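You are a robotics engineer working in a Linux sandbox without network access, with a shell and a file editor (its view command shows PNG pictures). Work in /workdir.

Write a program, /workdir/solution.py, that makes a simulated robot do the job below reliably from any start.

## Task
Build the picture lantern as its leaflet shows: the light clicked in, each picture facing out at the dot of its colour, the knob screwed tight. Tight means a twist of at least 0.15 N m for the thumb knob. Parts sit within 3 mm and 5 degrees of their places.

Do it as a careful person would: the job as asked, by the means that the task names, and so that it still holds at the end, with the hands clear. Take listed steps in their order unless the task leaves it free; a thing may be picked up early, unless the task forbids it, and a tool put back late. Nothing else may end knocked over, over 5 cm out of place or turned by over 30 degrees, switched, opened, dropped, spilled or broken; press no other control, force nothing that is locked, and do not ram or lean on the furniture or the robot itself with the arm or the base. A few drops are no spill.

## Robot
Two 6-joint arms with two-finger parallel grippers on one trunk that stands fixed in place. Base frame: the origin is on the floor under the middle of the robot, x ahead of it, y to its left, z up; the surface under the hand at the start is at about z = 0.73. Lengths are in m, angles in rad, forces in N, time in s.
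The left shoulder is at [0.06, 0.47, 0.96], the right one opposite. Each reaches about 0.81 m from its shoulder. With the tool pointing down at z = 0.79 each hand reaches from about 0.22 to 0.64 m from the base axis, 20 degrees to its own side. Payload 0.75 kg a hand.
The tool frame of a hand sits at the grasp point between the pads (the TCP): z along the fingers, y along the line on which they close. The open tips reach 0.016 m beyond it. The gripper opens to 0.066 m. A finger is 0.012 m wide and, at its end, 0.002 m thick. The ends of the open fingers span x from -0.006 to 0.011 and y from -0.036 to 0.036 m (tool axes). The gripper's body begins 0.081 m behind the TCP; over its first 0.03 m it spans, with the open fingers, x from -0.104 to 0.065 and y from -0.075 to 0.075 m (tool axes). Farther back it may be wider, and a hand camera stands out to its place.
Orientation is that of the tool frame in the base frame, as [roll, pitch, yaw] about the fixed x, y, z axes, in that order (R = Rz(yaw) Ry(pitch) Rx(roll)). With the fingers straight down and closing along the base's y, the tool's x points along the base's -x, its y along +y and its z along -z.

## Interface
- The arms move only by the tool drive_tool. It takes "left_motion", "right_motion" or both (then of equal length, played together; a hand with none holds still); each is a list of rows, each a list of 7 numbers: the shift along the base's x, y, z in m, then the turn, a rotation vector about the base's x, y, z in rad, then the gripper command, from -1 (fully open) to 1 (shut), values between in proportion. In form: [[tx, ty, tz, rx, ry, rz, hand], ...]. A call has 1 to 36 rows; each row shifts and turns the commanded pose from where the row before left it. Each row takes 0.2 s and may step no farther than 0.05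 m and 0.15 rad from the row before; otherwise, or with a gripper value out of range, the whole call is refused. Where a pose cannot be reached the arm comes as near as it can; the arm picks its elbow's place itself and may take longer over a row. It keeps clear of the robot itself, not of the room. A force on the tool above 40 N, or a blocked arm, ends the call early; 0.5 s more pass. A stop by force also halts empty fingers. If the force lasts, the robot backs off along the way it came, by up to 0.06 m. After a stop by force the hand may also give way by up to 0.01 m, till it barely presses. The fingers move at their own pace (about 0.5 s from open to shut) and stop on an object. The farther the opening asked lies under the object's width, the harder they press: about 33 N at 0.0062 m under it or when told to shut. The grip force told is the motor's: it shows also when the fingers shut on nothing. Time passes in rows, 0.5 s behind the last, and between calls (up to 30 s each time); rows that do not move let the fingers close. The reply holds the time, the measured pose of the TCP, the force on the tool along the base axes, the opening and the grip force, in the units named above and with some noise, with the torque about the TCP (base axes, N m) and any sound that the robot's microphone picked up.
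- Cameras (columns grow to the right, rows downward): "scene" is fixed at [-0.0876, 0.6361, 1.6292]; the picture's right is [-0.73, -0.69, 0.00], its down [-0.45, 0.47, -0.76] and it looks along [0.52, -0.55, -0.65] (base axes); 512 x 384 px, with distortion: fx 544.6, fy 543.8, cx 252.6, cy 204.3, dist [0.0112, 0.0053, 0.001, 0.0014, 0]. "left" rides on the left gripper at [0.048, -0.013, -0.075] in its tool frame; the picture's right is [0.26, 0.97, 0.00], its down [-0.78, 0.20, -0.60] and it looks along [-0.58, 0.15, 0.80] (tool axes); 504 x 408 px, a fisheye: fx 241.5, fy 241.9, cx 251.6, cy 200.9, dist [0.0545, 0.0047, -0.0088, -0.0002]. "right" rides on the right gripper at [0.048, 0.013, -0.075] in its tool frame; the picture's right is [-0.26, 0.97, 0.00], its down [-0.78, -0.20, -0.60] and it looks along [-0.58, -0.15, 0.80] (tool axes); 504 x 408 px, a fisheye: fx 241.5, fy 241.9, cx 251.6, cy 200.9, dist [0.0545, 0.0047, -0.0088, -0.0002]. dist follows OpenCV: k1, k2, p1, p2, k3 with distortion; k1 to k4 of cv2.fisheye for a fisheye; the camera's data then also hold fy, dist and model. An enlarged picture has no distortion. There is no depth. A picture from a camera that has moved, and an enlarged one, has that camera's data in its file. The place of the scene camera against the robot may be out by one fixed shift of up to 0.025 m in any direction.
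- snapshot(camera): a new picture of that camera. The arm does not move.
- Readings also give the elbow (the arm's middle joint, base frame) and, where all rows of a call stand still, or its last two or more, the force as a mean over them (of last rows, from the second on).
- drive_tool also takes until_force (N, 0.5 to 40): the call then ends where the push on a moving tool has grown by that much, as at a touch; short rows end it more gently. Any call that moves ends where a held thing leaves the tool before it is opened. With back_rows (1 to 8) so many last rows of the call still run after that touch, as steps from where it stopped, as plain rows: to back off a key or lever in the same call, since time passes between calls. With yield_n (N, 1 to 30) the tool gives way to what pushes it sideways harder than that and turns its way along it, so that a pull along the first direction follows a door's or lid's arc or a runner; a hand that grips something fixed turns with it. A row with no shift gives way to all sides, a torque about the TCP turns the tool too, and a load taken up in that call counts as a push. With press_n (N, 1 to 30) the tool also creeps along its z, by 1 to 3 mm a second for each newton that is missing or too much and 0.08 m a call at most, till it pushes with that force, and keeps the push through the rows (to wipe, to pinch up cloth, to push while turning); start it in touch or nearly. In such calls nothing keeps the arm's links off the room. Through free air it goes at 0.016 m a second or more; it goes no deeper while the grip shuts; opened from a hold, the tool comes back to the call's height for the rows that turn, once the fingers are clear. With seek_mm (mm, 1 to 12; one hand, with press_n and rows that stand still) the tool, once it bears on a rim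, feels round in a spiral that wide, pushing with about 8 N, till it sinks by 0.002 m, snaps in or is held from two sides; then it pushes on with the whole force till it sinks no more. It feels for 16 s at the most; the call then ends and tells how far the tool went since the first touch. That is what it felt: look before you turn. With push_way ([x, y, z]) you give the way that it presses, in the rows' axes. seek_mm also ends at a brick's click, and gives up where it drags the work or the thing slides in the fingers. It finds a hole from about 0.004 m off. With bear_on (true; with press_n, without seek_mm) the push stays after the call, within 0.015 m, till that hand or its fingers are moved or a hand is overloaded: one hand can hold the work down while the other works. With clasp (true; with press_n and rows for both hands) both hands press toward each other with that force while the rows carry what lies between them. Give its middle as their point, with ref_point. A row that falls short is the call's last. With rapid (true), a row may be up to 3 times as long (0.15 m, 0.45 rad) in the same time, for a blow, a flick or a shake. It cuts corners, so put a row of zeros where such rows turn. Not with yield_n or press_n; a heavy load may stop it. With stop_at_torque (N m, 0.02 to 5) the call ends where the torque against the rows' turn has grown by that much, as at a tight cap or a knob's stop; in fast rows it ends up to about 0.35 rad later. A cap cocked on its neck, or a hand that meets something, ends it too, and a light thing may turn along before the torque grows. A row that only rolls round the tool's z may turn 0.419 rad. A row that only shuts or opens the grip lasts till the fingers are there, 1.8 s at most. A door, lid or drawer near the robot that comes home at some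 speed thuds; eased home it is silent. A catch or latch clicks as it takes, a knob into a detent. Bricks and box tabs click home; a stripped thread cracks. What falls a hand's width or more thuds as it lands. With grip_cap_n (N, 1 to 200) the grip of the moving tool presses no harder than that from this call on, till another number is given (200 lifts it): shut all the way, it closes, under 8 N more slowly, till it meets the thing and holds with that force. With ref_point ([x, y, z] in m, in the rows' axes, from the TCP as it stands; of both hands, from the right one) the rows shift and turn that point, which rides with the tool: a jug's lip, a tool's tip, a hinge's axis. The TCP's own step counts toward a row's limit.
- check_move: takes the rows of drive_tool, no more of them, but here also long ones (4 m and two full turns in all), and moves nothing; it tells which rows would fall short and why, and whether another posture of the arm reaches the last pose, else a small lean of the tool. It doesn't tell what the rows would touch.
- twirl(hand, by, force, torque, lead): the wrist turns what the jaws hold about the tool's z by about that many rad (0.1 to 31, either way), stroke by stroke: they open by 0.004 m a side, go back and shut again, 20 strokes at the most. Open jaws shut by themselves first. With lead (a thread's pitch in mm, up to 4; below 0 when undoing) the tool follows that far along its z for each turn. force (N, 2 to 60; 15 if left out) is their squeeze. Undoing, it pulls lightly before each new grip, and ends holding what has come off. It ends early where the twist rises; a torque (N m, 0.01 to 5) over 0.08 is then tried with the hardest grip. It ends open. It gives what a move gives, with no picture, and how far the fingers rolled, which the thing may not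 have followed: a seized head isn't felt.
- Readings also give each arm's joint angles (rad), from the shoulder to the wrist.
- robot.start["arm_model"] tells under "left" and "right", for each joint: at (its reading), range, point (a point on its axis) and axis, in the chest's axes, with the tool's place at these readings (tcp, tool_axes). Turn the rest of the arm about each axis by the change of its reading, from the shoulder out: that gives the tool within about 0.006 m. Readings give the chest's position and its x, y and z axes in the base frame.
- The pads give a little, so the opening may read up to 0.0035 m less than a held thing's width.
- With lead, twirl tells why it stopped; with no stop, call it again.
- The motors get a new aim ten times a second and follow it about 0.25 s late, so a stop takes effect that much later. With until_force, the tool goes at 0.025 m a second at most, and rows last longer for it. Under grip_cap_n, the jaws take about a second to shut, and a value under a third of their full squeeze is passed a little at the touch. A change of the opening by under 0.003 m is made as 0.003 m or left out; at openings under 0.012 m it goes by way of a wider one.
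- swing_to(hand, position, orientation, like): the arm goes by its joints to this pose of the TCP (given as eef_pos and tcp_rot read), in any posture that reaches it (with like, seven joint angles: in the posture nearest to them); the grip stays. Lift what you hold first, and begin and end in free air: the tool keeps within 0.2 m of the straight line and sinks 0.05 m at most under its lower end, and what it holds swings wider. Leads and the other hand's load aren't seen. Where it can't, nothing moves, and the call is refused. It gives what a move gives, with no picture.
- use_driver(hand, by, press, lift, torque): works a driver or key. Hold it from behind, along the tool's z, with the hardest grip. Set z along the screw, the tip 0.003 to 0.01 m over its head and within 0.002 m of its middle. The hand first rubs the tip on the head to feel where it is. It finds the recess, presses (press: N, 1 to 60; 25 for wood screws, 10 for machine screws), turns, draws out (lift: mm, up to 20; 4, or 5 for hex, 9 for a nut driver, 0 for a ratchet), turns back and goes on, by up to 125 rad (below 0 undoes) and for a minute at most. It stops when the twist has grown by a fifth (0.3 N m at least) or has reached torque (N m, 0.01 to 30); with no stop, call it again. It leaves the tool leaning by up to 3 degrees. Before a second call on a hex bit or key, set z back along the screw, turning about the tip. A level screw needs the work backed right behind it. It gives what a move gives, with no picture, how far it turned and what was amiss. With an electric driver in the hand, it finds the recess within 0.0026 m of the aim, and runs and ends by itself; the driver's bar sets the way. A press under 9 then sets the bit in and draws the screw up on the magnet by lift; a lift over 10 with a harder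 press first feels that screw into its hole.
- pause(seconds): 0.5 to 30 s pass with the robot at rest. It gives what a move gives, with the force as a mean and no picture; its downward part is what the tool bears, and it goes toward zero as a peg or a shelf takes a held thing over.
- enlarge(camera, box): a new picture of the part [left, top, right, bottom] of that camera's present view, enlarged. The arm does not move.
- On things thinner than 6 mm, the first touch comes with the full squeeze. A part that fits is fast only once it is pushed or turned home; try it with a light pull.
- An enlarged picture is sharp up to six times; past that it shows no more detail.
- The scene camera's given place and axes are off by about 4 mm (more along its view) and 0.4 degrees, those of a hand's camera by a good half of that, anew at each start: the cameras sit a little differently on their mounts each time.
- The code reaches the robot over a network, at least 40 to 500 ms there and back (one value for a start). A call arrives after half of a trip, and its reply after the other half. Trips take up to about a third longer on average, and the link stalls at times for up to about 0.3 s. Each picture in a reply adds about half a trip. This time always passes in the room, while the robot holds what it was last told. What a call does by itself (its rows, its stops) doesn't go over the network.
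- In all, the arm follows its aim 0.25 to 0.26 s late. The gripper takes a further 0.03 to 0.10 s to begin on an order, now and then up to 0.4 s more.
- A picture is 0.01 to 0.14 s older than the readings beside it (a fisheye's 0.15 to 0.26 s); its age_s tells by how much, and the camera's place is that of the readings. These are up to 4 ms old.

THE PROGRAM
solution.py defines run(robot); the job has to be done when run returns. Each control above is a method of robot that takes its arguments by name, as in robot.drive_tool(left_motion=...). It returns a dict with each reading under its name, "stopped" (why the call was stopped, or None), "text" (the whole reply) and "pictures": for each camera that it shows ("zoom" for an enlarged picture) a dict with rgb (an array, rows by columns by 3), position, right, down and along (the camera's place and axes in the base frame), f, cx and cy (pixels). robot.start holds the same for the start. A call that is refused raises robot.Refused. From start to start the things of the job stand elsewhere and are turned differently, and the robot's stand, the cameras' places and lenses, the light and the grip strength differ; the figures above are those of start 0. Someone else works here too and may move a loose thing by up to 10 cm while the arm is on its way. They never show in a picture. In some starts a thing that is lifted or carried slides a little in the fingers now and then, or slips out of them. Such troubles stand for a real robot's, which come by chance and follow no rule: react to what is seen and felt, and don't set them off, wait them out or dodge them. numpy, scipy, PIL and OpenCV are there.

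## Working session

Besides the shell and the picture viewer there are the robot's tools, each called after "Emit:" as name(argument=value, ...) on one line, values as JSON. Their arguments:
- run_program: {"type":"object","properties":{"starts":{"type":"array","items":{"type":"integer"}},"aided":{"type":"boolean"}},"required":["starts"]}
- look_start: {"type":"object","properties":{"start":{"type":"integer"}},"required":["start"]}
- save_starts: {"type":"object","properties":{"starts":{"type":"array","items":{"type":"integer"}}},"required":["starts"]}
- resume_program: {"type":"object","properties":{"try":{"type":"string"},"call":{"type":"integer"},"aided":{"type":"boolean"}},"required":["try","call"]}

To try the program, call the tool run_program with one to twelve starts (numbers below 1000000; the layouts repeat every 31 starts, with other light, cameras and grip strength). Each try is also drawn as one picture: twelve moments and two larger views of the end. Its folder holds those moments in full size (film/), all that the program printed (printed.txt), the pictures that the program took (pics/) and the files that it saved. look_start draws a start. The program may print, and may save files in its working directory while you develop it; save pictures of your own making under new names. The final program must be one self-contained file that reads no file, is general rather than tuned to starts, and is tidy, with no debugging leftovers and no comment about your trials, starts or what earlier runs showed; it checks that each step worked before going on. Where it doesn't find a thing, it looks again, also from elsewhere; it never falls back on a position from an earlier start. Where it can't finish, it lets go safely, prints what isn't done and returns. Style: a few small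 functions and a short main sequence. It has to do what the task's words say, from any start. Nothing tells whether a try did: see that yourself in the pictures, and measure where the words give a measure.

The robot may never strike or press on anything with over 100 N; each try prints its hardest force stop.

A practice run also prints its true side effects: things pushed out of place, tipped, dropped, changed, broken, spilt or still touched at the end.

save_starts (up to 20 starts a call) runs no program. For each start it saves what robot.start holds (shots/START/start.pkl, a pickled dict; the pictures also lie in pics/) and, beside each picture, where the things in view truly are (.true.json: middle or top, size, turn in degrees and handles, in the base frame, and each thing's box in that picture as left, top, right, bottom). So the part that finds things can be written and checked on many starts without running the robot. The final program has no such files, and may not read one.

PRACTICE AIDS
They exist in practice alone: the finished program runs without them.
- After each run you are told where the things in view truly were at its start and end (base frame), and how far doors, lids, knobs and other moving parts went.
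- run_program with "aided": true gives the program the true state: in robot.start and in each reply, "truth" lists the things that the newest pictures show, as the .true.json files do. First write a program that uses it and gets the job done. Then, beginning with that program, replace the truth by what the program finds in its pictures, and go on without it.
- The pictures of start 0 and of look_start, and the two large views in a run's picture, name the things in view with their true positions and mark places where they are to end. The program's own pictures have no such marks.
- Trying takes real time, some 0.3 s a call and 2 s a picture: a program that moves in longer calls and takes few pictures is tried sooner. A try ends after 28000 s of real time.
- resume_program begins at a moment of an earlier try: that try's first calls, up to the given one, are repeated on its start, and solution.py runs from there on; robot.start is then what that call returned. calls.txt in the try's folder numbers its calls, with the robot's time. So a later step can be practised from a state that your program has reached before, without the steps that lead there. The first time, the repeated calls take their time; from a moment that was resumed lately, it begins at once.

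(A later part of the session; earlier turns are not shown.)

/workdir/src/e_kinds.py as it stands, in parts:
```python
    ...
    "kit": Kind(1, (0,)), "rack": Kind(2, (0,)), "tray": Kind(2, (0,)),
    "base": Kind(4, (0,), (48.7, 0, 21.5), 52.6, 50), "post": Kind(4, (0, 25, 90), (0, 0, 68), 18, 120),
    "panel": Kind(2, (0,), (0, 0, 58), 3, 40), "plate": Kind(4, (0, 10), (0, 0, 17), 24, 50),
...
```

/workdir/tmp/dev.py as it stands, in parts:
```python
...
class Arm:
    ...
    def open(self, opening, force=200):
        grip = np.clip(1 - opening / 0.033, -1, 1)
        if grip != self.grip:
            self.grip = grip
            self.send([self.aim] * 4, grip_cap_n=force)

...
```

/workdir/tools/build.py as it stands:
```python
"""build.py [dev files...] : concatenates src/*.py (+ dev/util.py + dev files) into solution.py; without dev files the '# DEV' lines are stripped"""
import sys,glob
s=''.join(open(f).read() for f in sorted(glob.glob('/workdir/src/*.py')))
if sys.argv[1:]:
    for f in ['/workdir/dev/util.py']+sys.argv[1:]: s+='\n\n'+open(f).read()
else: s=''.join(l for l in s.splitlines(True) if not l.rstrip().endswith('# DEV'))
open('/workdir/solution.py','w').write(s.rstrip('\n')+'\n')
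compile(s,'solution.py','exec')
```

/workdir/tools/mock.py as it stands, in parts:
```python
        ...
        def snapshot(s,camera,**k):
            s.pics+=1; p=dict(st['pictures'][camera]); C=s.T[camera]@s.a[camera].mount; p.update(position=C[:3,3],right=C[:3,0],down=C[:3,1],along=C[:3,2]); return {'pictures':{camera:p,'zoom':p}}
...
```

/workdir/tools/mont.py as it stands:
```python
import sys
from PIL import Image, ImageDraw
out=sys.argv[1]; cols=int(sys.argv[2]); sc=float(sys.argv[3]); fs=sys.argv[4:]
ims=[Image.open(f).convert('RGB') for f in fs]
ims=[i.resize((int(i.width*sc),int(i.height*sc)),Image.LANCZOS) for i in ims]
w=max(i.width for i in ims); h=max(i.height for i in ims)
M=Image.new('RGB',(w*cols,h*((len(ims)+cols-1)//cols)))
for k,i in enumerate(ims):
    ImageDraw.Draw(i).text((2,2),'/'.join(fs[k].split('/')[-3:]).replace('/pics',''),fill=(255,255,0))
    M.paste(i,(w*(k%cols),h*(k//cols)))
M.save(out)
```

```bash
cd /workdir && python3 - <<'EOF'
import glob,os,cv2,numpy as np
P=lambda s:sorted(glob.glob('/workdir/runs/060_start%d/pics/*.png'%s),key=lambda f:int(os.path.basename(f).split('_')[0]))
T={int(l.split()[0]):float(l.split()[1]) for l in open('/workdir/runs/060_start134/calls.txt') if l.split()[0].isdigit()}
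g=[]
for f in P(134):
    n=int(os.path.basename(f).split('_')[0])
    if 815<T.get(n,0)<1250:
        h=cv2.cvtColor(cv2.imread(f),cv2.COLOR_BGR2HSV); g.append((((h[...,0]>36)&(h[...,0]<75)&(h[...,1]>45)).mean(),n,T[n],f))
print([(n,round(t),round(float(a),3)) for a,n,t,f in g if a>.003])
a=[x[3] for x in g if 835<x[2]<905]; pick=[a[i] for i in np.linspace(0,len(a)-1,6).astype(int)]
open('/workdir/tmp/list','w').write(' '.join(P(124)[-2:]+P(133)[-2:]+P(134)[-2:]+pick))
EOF
python3 tools/mont.py tmp/m2.png 4 0.7 $(cat tmp/list)
```

```text
[(526, 826, 0.004), (527, 827, 0.004), (532, 841, 0.008), (533, 841, 0.005), (548, 856, 0.005), (549, 857, 0.006), (554, 861, 0.005), (575, 882, 0.005), (582, 894, 0.004), (583, 895, 0.004), (586, 901, 0.005), (604, 932, 0.005), (611, 937, 0.004), (625, 951, 0.004), (630, 956, 0.005), (651, 979, 0.006), (654, 984, 0.005), (657, 988, 0.006), (658, 989, 0.006), (659, 989, 0.004), (661, 991, 0.006), (662, 992, 0.005), (679, 1028, 0.005), (680, 1032, 0.005), (689, 1045, 0.005), (690, 1046, 0.006), (700, 1068, 0.004), (701, 1069, 0.008), (706, 1072, 0.008), (730, 1096, 0.005), (750, 1116, 0.006), (757, 1140, 0.013), (758, 1140, 0.012), (759, 1145, 0.008), (761, 1151, 0.013), (764, 1153, 0.013), (779, 1177, 0.011), (787, 1186, 0.008), (800, 1206, 0.005), (818, 1234, 0.005), (820, 1235, 0.005), (826, 1246, 0.005), (830, 1248, 0.006)]
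```

View /workdir/tmp/m2.png

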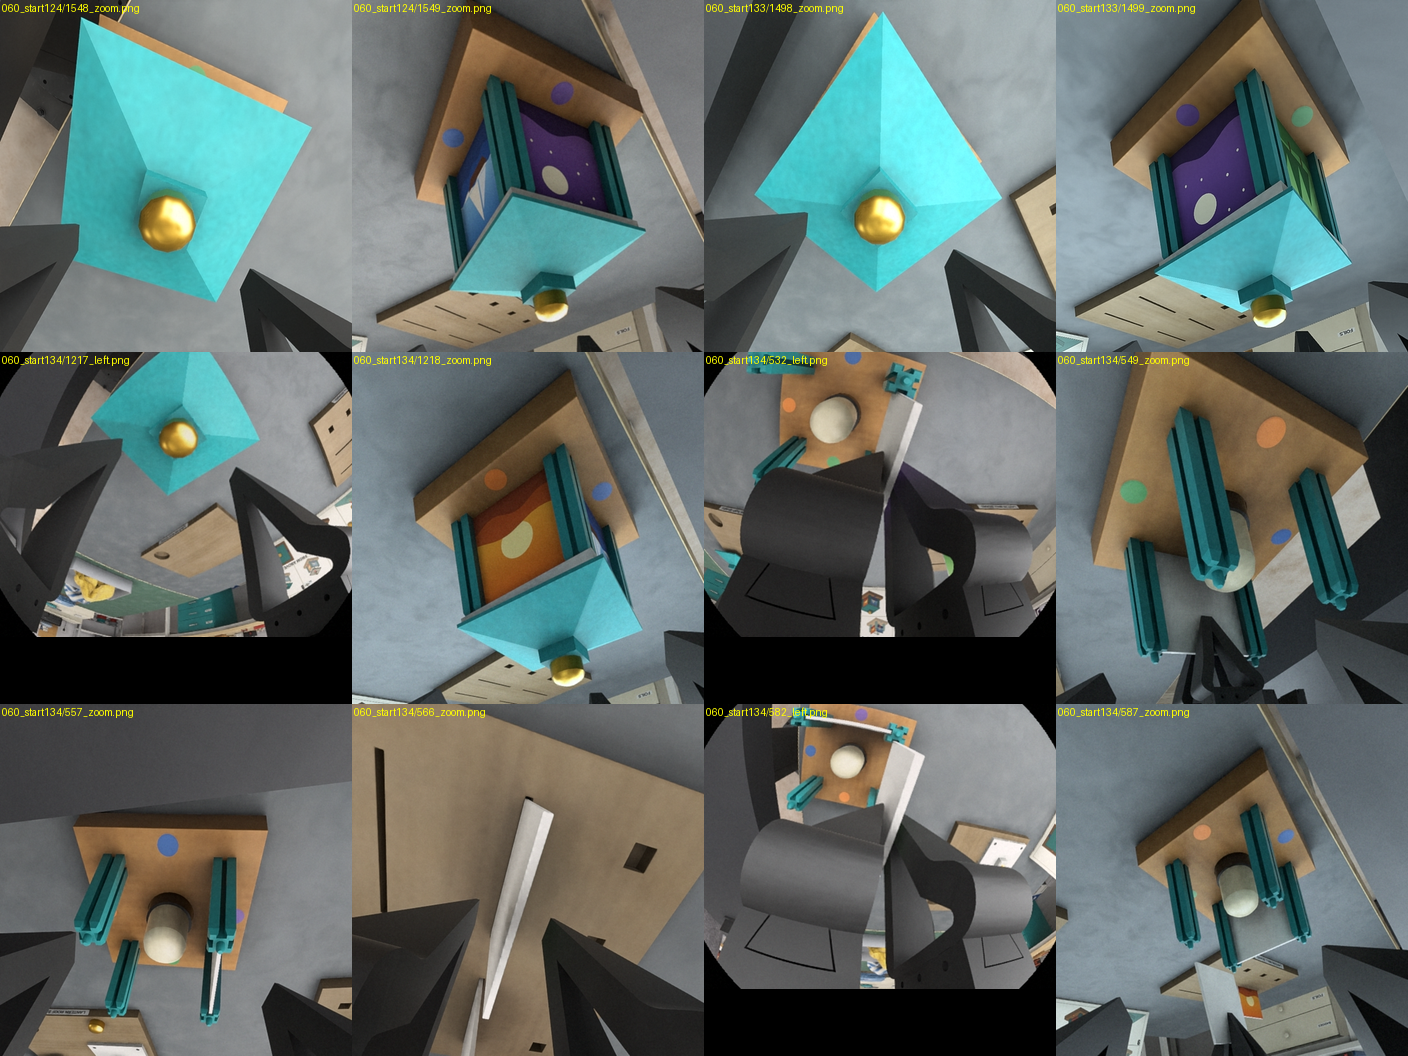

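```bash
cd /workdir && ls runs/060_start134/pics/*.png | sort -V | awk -F/ '{n=$NF+0; if(n>=596 && n<=690) print}' | awk 'NR%3==1' | head -12 > tmp/list; python3 tools/mont.py tmp/m3.png 4 0.6 $(cat tmp/list)
```

```text
(no output)
```

View /workdir/tmp/m3.png

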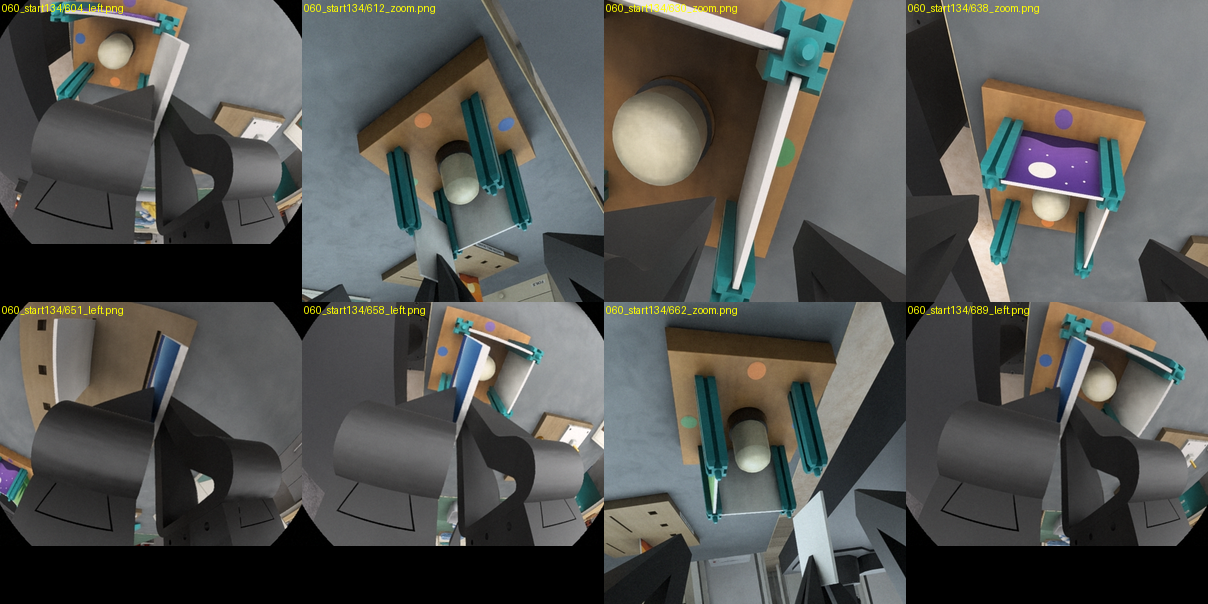

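```bash
cd /workdir && cat runs/060_start138/printed.txt; ls runs/060_start138/pics/*.png | sort -V | awk -F/ '{n=$NF+0; if(n>=110 && n<=330) printf "%s ", $NF}'; echo; ls runs/060_start138/film; grep -n "def seat" -A40 src/h_seat.py | head -5; grep -n "def open" -A22 src/d_arm.py
```

```text
trouble: the fingers missed the base
trouble: the fingers missed the base
the lantern is built
110_zoom.png 112_zoom.png 113_zoom.png 114_zoom.png 115_right.png 118_left.png 119_zoom.png 120_zoom.png 122_zoom.png 123_zoom.png 124_zoom.png 125_zoom.png 128_left.png 129_zoom.png 130_zoom.png 131_zoom.png 133_zoom.png 134_zoom.png 135_zoom.png 138_right.png 139_zoom.png 140_zoom.png 141_zoom.png 142_zoom.png 143_zoom.png 145_zoom.png 148_right.png 149_zoom.png 150_zoom.png 151_zoom.png 152_zoom.png 153_zoom.png 154_zoom.png 158_left.png 159_zoom.png 160_zoom.png 161_zoom.png 162_zoom.png 163_zoom.png 164_zoom.png 167_right.png 168_zoom.png 170_zoom.png 171_zoom.png 172_zoom.png 175_right.png 176_zoom.png 177_zoom.png 178_zoom.png 182_right.png 183_zoom.png 184_zoom.png 187_zoom.png 191_zoom.png 194_zoom.png 197_zoom.png 201_zoom.png 204_zoom.png 208_zoom.png 210_zoom.png 216_zoom.png 220_zoom.png 232_zoom.png 235_zoom.png 239_left.png 241_left.png 258_zoom.png 261_zoom.png 265_zoom.png 268_zoom.png 272_left.png 274_left.png 289_zoom.png 293_zoom.png 296_zoom.png 299_zoom.png 305_left.png 307_left.png 323_left.png 325_left.png 
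00_0s.png
01_54s.png
02_141s.png
03_225s.png
04_351s.png
05_562s.png
06_866s.png
07_1065s.png
08_1312s.png
09_1613s.png
10_2094s.png
11_2508s.png
14:def seat_pose(kind, side=0):
15-    at = {"post": (46, 46), "panel": (46, 0)}.get(kind, (0, 0))
16-    return turned(side * np.pi / 2 * Z) @ pose(np.array([*at, SEATS[kind][0]]) * MM)
17-
18-
219:    def open(self, opening, force=200):
220-        grip = np.clip(1 - opening / 0.033, -1, 1)
221-        if grip != self.grip:
222-            self.grip = grip
223-            self.send([self.aim] * 4, grip_cap_n=force)
224-
225-    def picture(self, points=None):
226-        """What the hand camera sees, enlarged on these points if they are given."""
227-        self.lens.pose, frame = self.pose @ self.mount, None
228-        if points is not None:
229-            pixels = self.lens.project(points).clip(0, self.lens.size)
230-            half = max(np.ptp(pixels, axis=0).max() / 2 + 8, 45)
231-            middle = ((pixels.min(0) + pixels.max(0)) / 2).clip(half, self.lens.size - half)
232-            frame = np.r_[middle - half, middle + half].astype(int).tolist() if half < 135 else None
233-        reply = self.robot.enlarge(camera=self.name, box=frame) if frame else self.robot.snapshot(camera=self.name)
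234-        view = self.register(self.tagged(View(reply["pictures"]["zoom" if frame else self.name])))
235-        note_picture(self, view)  # DEV
236-        return view
237-
238-    def tagged(self, view):
239-        view.arm, view.read, view.angles, view.width = self, self.read, self.angles, self.width
240-        return view
241-
```

View /workdir/runs/060_start138/film.png

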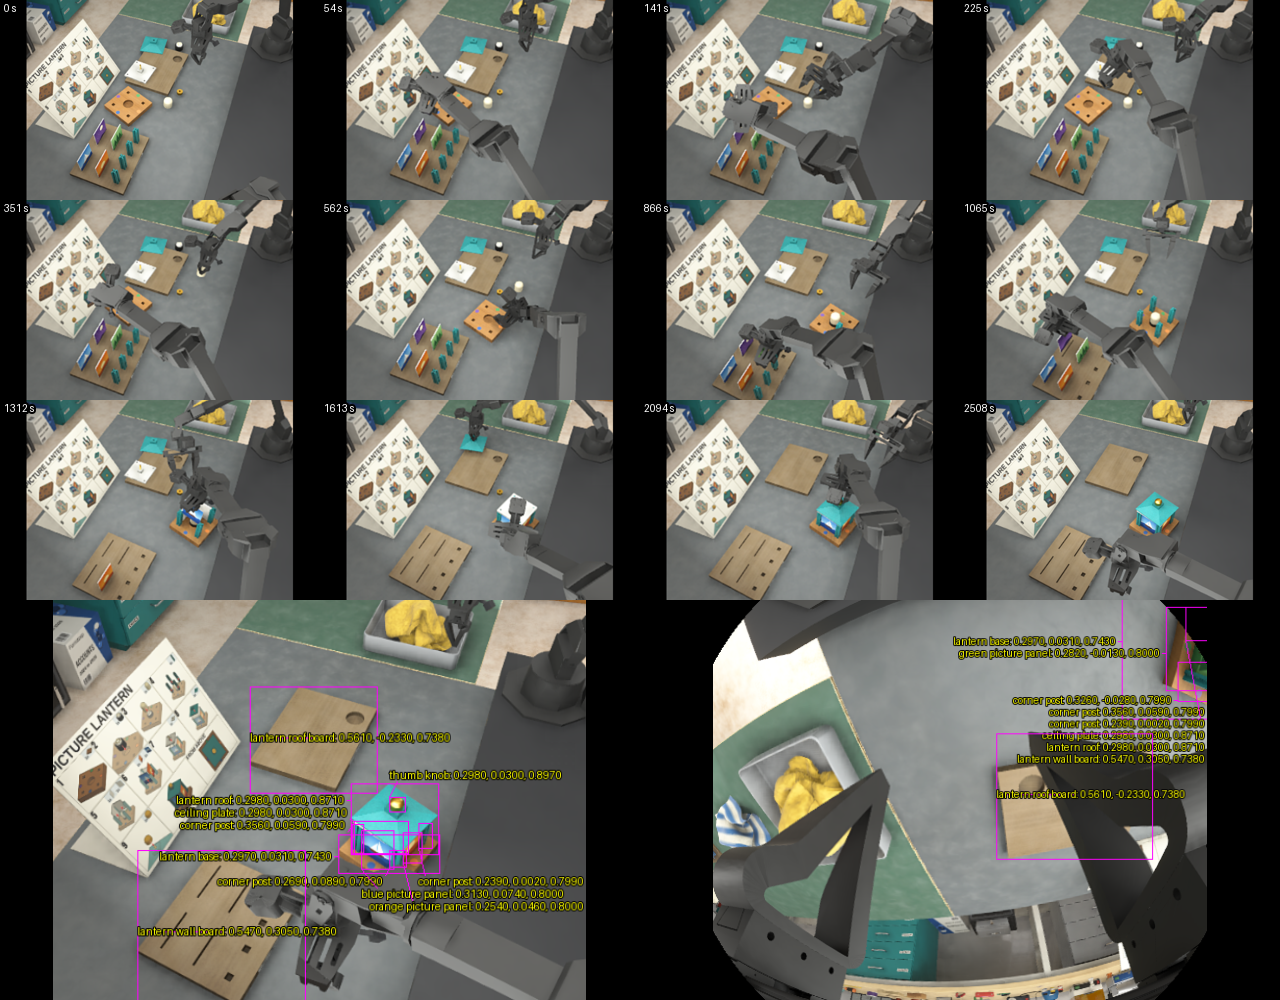

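```bash
cd /workdir && p=runs/060_start138/pics; python3 tools/mont.py tmp/m4.png 4 0.7 $p/239_left.png $p/241_left.png $p/272_left.png $p/274_left.png $p/305_left.png $p/307_left.png $p/323_left.png $p/325_left.png; grep -h -B6 "missed the base" runs/0[45]*/log.txt | grep "shut\|at grip" | head -20; echo; grep -h -A14 "plan base" runs/05[2-5]*/log.txt | grep "shut" | awk '{print $4}' | sort -n | tr '\n' ' '
```

```text
41.8 42.0 42.0 42.1 42.1 42.1 42.2 42.2 42.2 42.3 42.3 42.3 42.3 42.3 42.3 42.3 42.4 42.4 42.4 42.5 42.6 42.6 42.7 52.2 52.2 52.2 52.3 52.4 52.4 52.4 52.4 52.4 52.4 52.4 52.4 52.4 52.4 52.4 52.4 52.4 52.4 52.4 52.4 52.4 52.4 52.4 52.4 52.5 52.5 52.5 52.5 52.5 52.5 52.5 52.5 52.5 52.5 52.6 52.6 52.7 54.2 
```

View /workdir/tmp/m4.png

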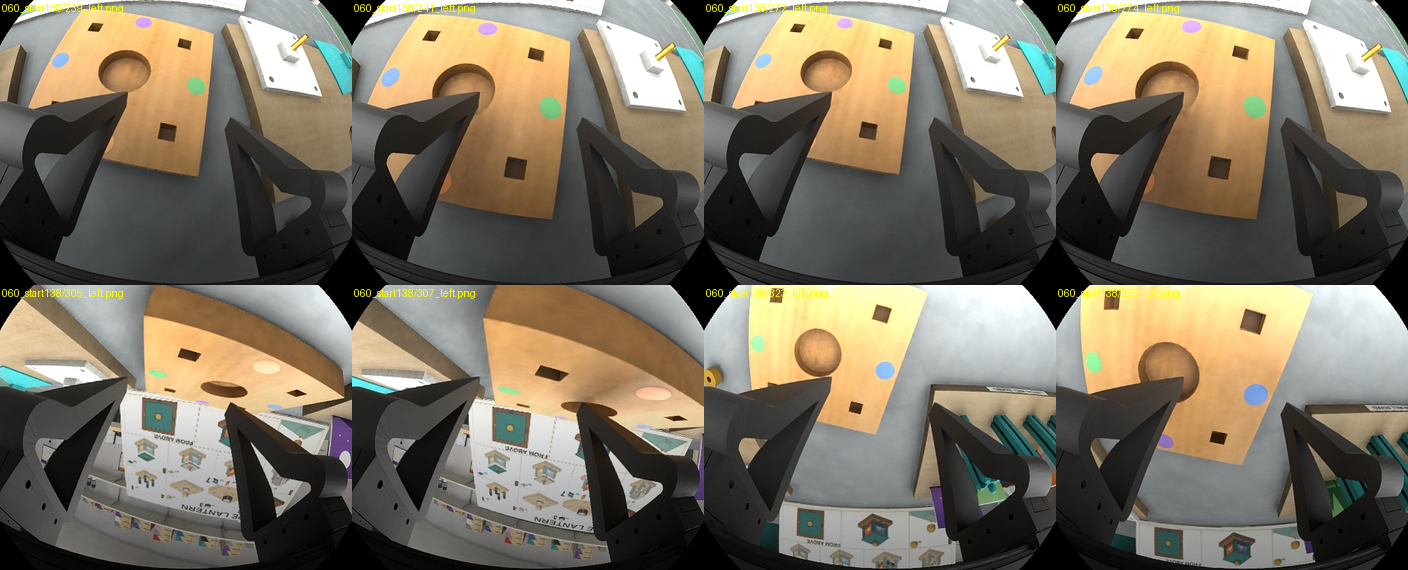

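```bash
cd /workdir && awk '$1>=215 && $1<=262' runs/060_start138/calls.txt | awk '{printf "%s:%s:%s ", $1,$2,substr($4,1,4)}'; echo; head -3 runs/060_start138/calls.txt; cat runs/060_start138/pics/241_left.json | head -c 600; sed -n 95,218p src/d_arm.py
```

```text
215:408.6:driv 216:410.5:driv 217:413.7:driv 218:416.6:driv 219:423.2:driv 220:424.9:driv 221:425.1:enla 222:430.1:driv 223:431.8:driv 224:432.1:enla 225:447.5:driv 226:449.1:driv 227:449.5:enla 228:454.3:driv 229:455.9:driv 230:456.2:enla 231:464.7:driv 232:466.3:driv 233:467.5:driv 234:467.8:snap 235:469.7:driv 236:470.0:snap 237:471.7:driv 238:472.9:driv 239:474.1:driv 240:475.3:driv 241:476.6:driv 242:477.9:driv 243:479.1:driv 244:480.9:driv 245:482.8:driv 246:485.9:driv 247:487.2:driv 248:493.9:driv 249:495.6:driv 250:495.9:enla 251:500.9:driv 252:502.5:driv 253:502.8:enla 254:517.8:driv 255:519.4:driv 256:519.6:enla 257:524.5:driv 258:526.1:driv 259:526.4:enla 260:533.8:driv 261:535.4:driv 262:536.6:driv 
1 5.5 s drive_tool
2 7.2 s drive_tool
3 9.0 s drive_tool
{"position": [0.5235, 0.0055, 0.8606], "right": [-0.2797, -0.9518, 0.1262], "down": [-0.9344, 0.2396, -0.2638], "along": [0.2209, -0.1917, -0.9563], "f": 241.5, "cx": 251.6, "cy": 200.9, "fy": 241.9, "dist": [0.0545, 0.0047, -0.0088, -0.0002], "model": "fisheye", "age_s": 0.228}        """How far the joints stay from their limits at these poses; below zero they are out of reach."""
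        q = self.inverse(np.asarray(T))
        return np.minimum(q - LOWEST, HIGHEST - q).min(-1)

    def correction(self, q, errors):
        """From the pose that is read to the true one: joint offsets and sag under the arm's weight."""
        T = self.forward(q)
        levers = [(self.forward(q + 1e-4 * e)[2, 3] - T[2, 3]) / 1e-4 for e in np.eye(6)[1:5]]
        levers[2:] = np.tanh(np.array(levers[2:]) / 0.06)
        return self.forward(q + errors[:6] + np.r_[0, errors[6:] * levers, 0]) @ inv(T)

    def note(self, reply):
        self.reply, self.width = reply, reply[self.name + "_width"]
        self.angles = np.delete(reply[self.name + "_joint angles"], 2) * ([-1, 1, 1, -1, 1, -1] if self.name == "left" else 1)
        self.stand(pose(reply[self.name + "_eef_pos"], Rotation.from_euler("xyz", reply[self.name + "_tcp_rot"]).as_matrix()))

    def stand(self, read):
        self.read, self.pose = read, self.correction(self.angles, self.errors) @ read
        self.q = self.inverse(self.pose)

    def renew(self):
        """Take a new calibration into account."""
        before = self.q
        self.stand(self.read)
        self.droop += self.q - before

    def send(self, aims, **options):
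        rows = []
        for aim in aims:
            step = between(self.aim, aim)
            count = int(max(norm(step[:3]) / 0.048, norm(step[3:]) / 0.145)) + 1
            rows += [[*(step / count).tolist(), float(self.grip)]] * count
            self.aim = aim
        for first in range(0, len(rows), 36):
            self.note(self.robot.drive_tool(**{self.name + "_motion": rows[first:first + 36]}, **options))
            note_move(self)  # DEV
            if self.reply["stopped"]:
                self.resume()
                raise Failure(self.reply["stopped"])
            if "out of reach" in self.reply["text"]:
                log("SHORT", [line for line in self.reply["text"].split("\n") if "out of reach" in line], len(rows) - first)  # DEV
                self.resume()
                if rows[first + 36:] or norm(between(self.aim, aims[-1]) * [1, 1, 1, 0.1, 0.1, 0.1]) > 0.015:
                    raise OutOfReach("the " + self.name + " arm can't get there")

    def resume(self):
        """After a stop the robot holds the tool where it is."""
        self.aim, self.way = self.forward(self.q - self.droop), np.zeros(6)

    def slopes(self, point):
        """How a point that rides with the tool shifts and turns with each joint."""
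        at = pose(carry(inv(self.pose), point))
        return np.array([between(self.pose @ at, self.forward(self.q + 1e-5 * e) @ at) for e in np.eye(6)]).T / 1e-5

    def follow(self, path, learn=True):
        """Drive through these joint angles, leading each joint by its friction."""
        aims, anchor = [], self.q
        for q in path:
            moves = np.abs(q - anchor) > 0.002
            self.way, anchor = np.where(moves, np.sign(q - anchor), self.way), np.where(moves, q, anchor)
            aims.append(self.forward(q - self.droop + DEAD_BAND * self.way))
        self.send(aims + aims[-1:])
        if learn and self.load < TOUCH:
            self.droop += (self.q - path[-1]).clip(-0.06, 0.06)

    def nearest(self, goal, point):
        """Joint angles for a pose; sticky joints that barely have to turn rest, and the wrist places the point."""
        change = self.inverse(goal) - self.q
        free = np.abs(change) > [0.003, 0.003, 0.005, 0, 0, 0]
        slopes = self.slopes(point) * np.array([1, 1, 0.3, 0.04, 0.04, 0.1])[:, None]
        return self.q + free * change + np.linalg.lstsq(slopes * free, slopes @ (change * ~free), rcond=1e-4)[0]

    def slide(self, goal, pace=0.012, learn=True, point=None):
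        """Move the tool along a straight line."""
        step = between(self.pose, goal)
        count = int(max(norm(step[:3]), norm(step[3:]) * 0.15) / pace) + 1
        point = self.pose[:3, 3] if point is None else point
        poses = [nudged(self.pose, step * (i + 1) / count) for i in range(count)]
        self.follow([self.nearest(T, point) if count < 4 else self.inverse(T) for T in poses], learn)

    def settle(self, goal, within=0.0012, point=None):
        """Move to a pose nearby and correct till the point, by default the TCP, is there; stay just over what is touched on the way."""
        at = pose() if point is None else pose(carry(inv(self.pose), point))
        for _ in range(4):
            miss = between(self.pose @ at, goal @ at)
            if norm(miss * [1, 1, 0.6, 0.06, 0.06, 0.06]) < within:
                return
            self.slide(goal, point=(self.pose @ at)[:3, 3])
            if self.load > TOUCH:
                return self.slide(raised(self.pose, 0.001))

    def inch(self, goal, point, drop):
        """One small step down, in which the wrist alone steers the point sideways to where the goal has it."""
        at, slopes, before = pose(carry(inv(self.pose), point)), self.slopes(point), self.q
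        miss = between(self.pose @ at, goal @ at)
        turn = np.linalg.lstsq(slopes[[0, 1, 5], 3:], 0.6 * miss[[0, 1, 5]], rcond=0.02)[0]
        self.send([self.forward(self.inverse(raised(self.aim, -drop - slopes[2, 3:] @ turn)) + np.r_[0, 0, 0, turn])] * 2)
        self.way = np.where(np.abs(self.q - before) > 0.004, np.sign(self.q - before), self.way)
        if self.load < 4.5:
            self.droop = self.q - self.inverse(self.aim) + DEAD_BAND * self.way

    def press(self, point, force):
        """Push down at a point that rides with the tool."""
        load = -force * self.slopes(point)[2] / STIFFNESS
        self.follow([self.q + share * load for share in np.linspace(0, 1, int(force / 4) + 2)[1:]], learn=False)

    def rub(self, point, centre, radius, force=2.5):
        """Push down lightly while the wrist leads the point in a spiral round the centre."""
        slopes, shares = self.slopes(point), np.r_[0, np.linspace(0, 1, 33), 0]
        steer = np.r_[np.zeros((3, 2)), inv(slopes[[0, 1, 5], 3:])[:, :2]]
        spiral = (centre - point)[:2] + radius * shares[:, None] * np.c_[np.cos(8 * np.pi * shares), np.sin(8 * np.pi * shares)]
        self.follow(self.q - force * slopes[2] / STIFFNESS + spiral @ steer.T, learn=False)

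    def roll(self, angle, point, pace=0.14, **options):
        """Turn the hand, by the wrist alone, about a point between the fingers."""
        wrist, axis = pose(-TOOL * Z), unit(carry(inv(self.pose), point) + TOOL * Z)
        angles = np.r_[np.linspace(0, angle, int(abs(angle) / pace) + 2)[1:], angle]
        self.send([self.aim @ wrist @ turned(part * axis) @ inv(wrist) for part in angles], **options)

    def relax(self):
        """Stop leading the joints, so that the hand pushes nowhere."""
        self.way = np.zeros(6)
        self.follow([self.q], learn=False)
```

```bash
cd /workdir && cat > solution.py <<'EOF'
def run(robot):
    s = robot.start
    print({k: s[k] for k in s if k.startswith("left_") and "joint" not in k})
    robot.snapshot(camera="left")
    robot.enlarge(camera="scene", box=[130, 130, 330, 280])
    robot.snapshot(camera="right")
EOF
```

```text
(no output)
```

Emit:
resume_program(try="runs/060_start138", call=244)

```text
start 138: the program ran to its end; ended at 482 s after 3 calls; force stops 0; side effects: lantern base is still touched; picture: runs/061_start138/film.png
truly, at the start (base frame, m): lantern base middle [0.598, 0.037, 0.743], turned 159.0 degrees; corner post middle [0.49, 0.375, 0.79], turned -90.0 degrees; corner post middle [0.49, 0.315, 0.79], turned -90.0 degrees; corner post middle [0.49, 0.255, 0.79], turned -90.0 degrees; corner post middle [0.49, 0.195, 0.79], turned -90.0 degrees; blue picture panel middle [0.632, 0.345, 0.779], turned -90.0 degrees; orange picture panel middle [0.56, 0.345, 0.779], turned -90.0 degrees; green picture panel middle [0.56, 0.225, 0.779], turned -90.0 degrees; purple picture panel middle [0.632, 0.225, 0.779], turned -90.0 degrees; light globe middle [0.439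, -0.037, 0.751], turned -116.0 degrees; ceiling plate middle [0.626, -0.167, 0.772], turned -6.0 degrees; lantern roof middle [0.638, -0.375, 0.764], turned 8.0 degrees; light module middle [0.511, -0.415, 0.747], turned 82.0 degrees; thumb knob middle [0.41, -0.119, 0.739], turned -89.0 degrees; lantern roof board middle [0.561, -0.233, 0.738], turned -92.0 degrees
truly, at the end (base frame, m): lantern base middle [0.599, 0.038, 0.743], turned 160.0 degrees; corner post middle [0.49, 0.375, 0.79], turned -90.0 degrees; corner post middle [0.49, 0.315, 0.79], turned -90.0 degrees; corner post middle [0.49, 0.255, 0.79], turned -90.0 degrees; corner post middle [0.49, 0.195, 0.79], turned -90.0 degrees; blue picture panel middle [0.632, 0.345, 0.779], turned -90.0 degrees; orange picture panel middle [0.56, 0.345, 0.779], turned -90.0 degrees; green picture panel middle [0.56, 0.225, 0.779], turned -90.0 degrees; purple picture panel middle [0.632, 0.225, 0.779], turned -90.0 degrees; light globe middle [0.337, -0.178, 0.751], turned -163.0 degrees; ceiling plate middle [0.626, -0.167, 0.772], turned -6.0 degrees; lantern roof middle [0.638, -0.375, 0.764], turned 8.0 degrees; light module middle [0.511, -0.415, 0.747], turned 82.0 degrees; thumb knob middle [0.41, -0.119, 0.739], turned -89.0 degrees; lantern roof board middle [0.561, -0.233, 0.738], turned -92.0 degrees; lantern leaflet middle [0.83, 0.056, 0.863], turned -91.0 degrees
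{'left_eef_pos': [0.5695, -0.0189, 0.7612], 'left_tcp_rot': [-3.009, -0.911, -0.538], 'left_ft_force': [3.5, -1.6, 7.8], 'left_mean force': [3.07, -1.17, 7.41], 'left_moment': [0.59, -0.1, 0.09], 'left_width': 0.0556, 'left_finger_force': 31.6, 'left_elbow': [0.252, 0.2409, 1.0251]}
```

```bash
cd /workdir && cp tmp/final_v3.py solution.py && md5sum solution.py && d=$(ls -d runs/* | tail -1) && ls $d/pics | tail; python3 tools/mont.py tmp/m5.png 3 1.0 $(ls $d/pics/*.png | sort -V | tail -3)
```

```text
4ea5ed22940cf8cf815c1dcdb1f93b07  solution.py
285_left.json
285_left.png
286_zoom.json
286_zoom.png
287_right.json
287_right.png
```

View /workdir/tmp/m5.png

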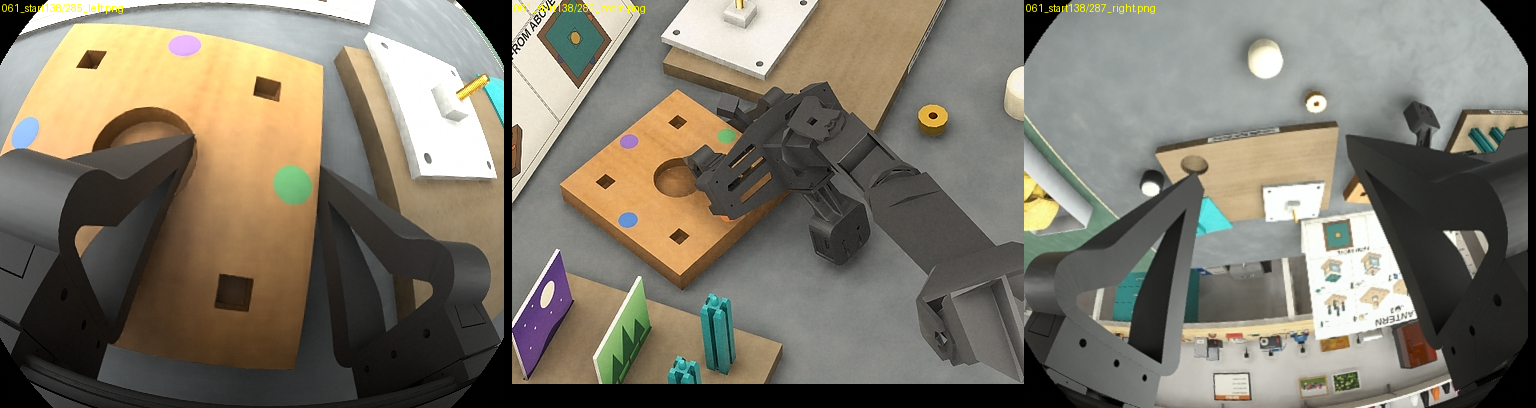

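```bash
cd /workdir && grep -n "\]\.width" src/*.py && sed -i 's/"base": Kind(4, (0,), (48.7, 0, 21.5), 52.6, 50)/"base": Kind(4, (0,), (48.7, 0, 21.5), 55.5, 50)/' src/e_kinds.py && python3 tools/build.py && cp solution.py tmp/final_v4.py && diff solution.py tmp/final_v3.py; md5sum solution.py; python3 -c "
w=55.5; c=.95*w-.3; t=1.5+.07*w; print('accepted opening',c-t,c+t,'jaw',min(w+24,66))"
```

```text
src/g_skills.py:6:    return min(KINDS[kind].width + 24, 66)
src/g_skills.py:11:    return abs(arm.width / MM - 0.95 * KINDS[kind].width + 0.3) < 1.5 + 0.07 * KINDS[kind].width
725c725
<     "base": Kind(4, (0,), (48.7, 0, 21.5), 55.5, 50), "post": Kind(4, (0, 25, 90), (0, 0, 68), 18, 120),
---
>     "base": Kind(4, (0,), (48.7, 0, 21.5), 52.6, 50), "post": Kind(4, (0, 25, 90), (0, 0, 68), 18, 120),
bae64af4ed89723bb193745472d31765  solution.py
accepted opening 47.04 57.809999999999995 jaw 66
```

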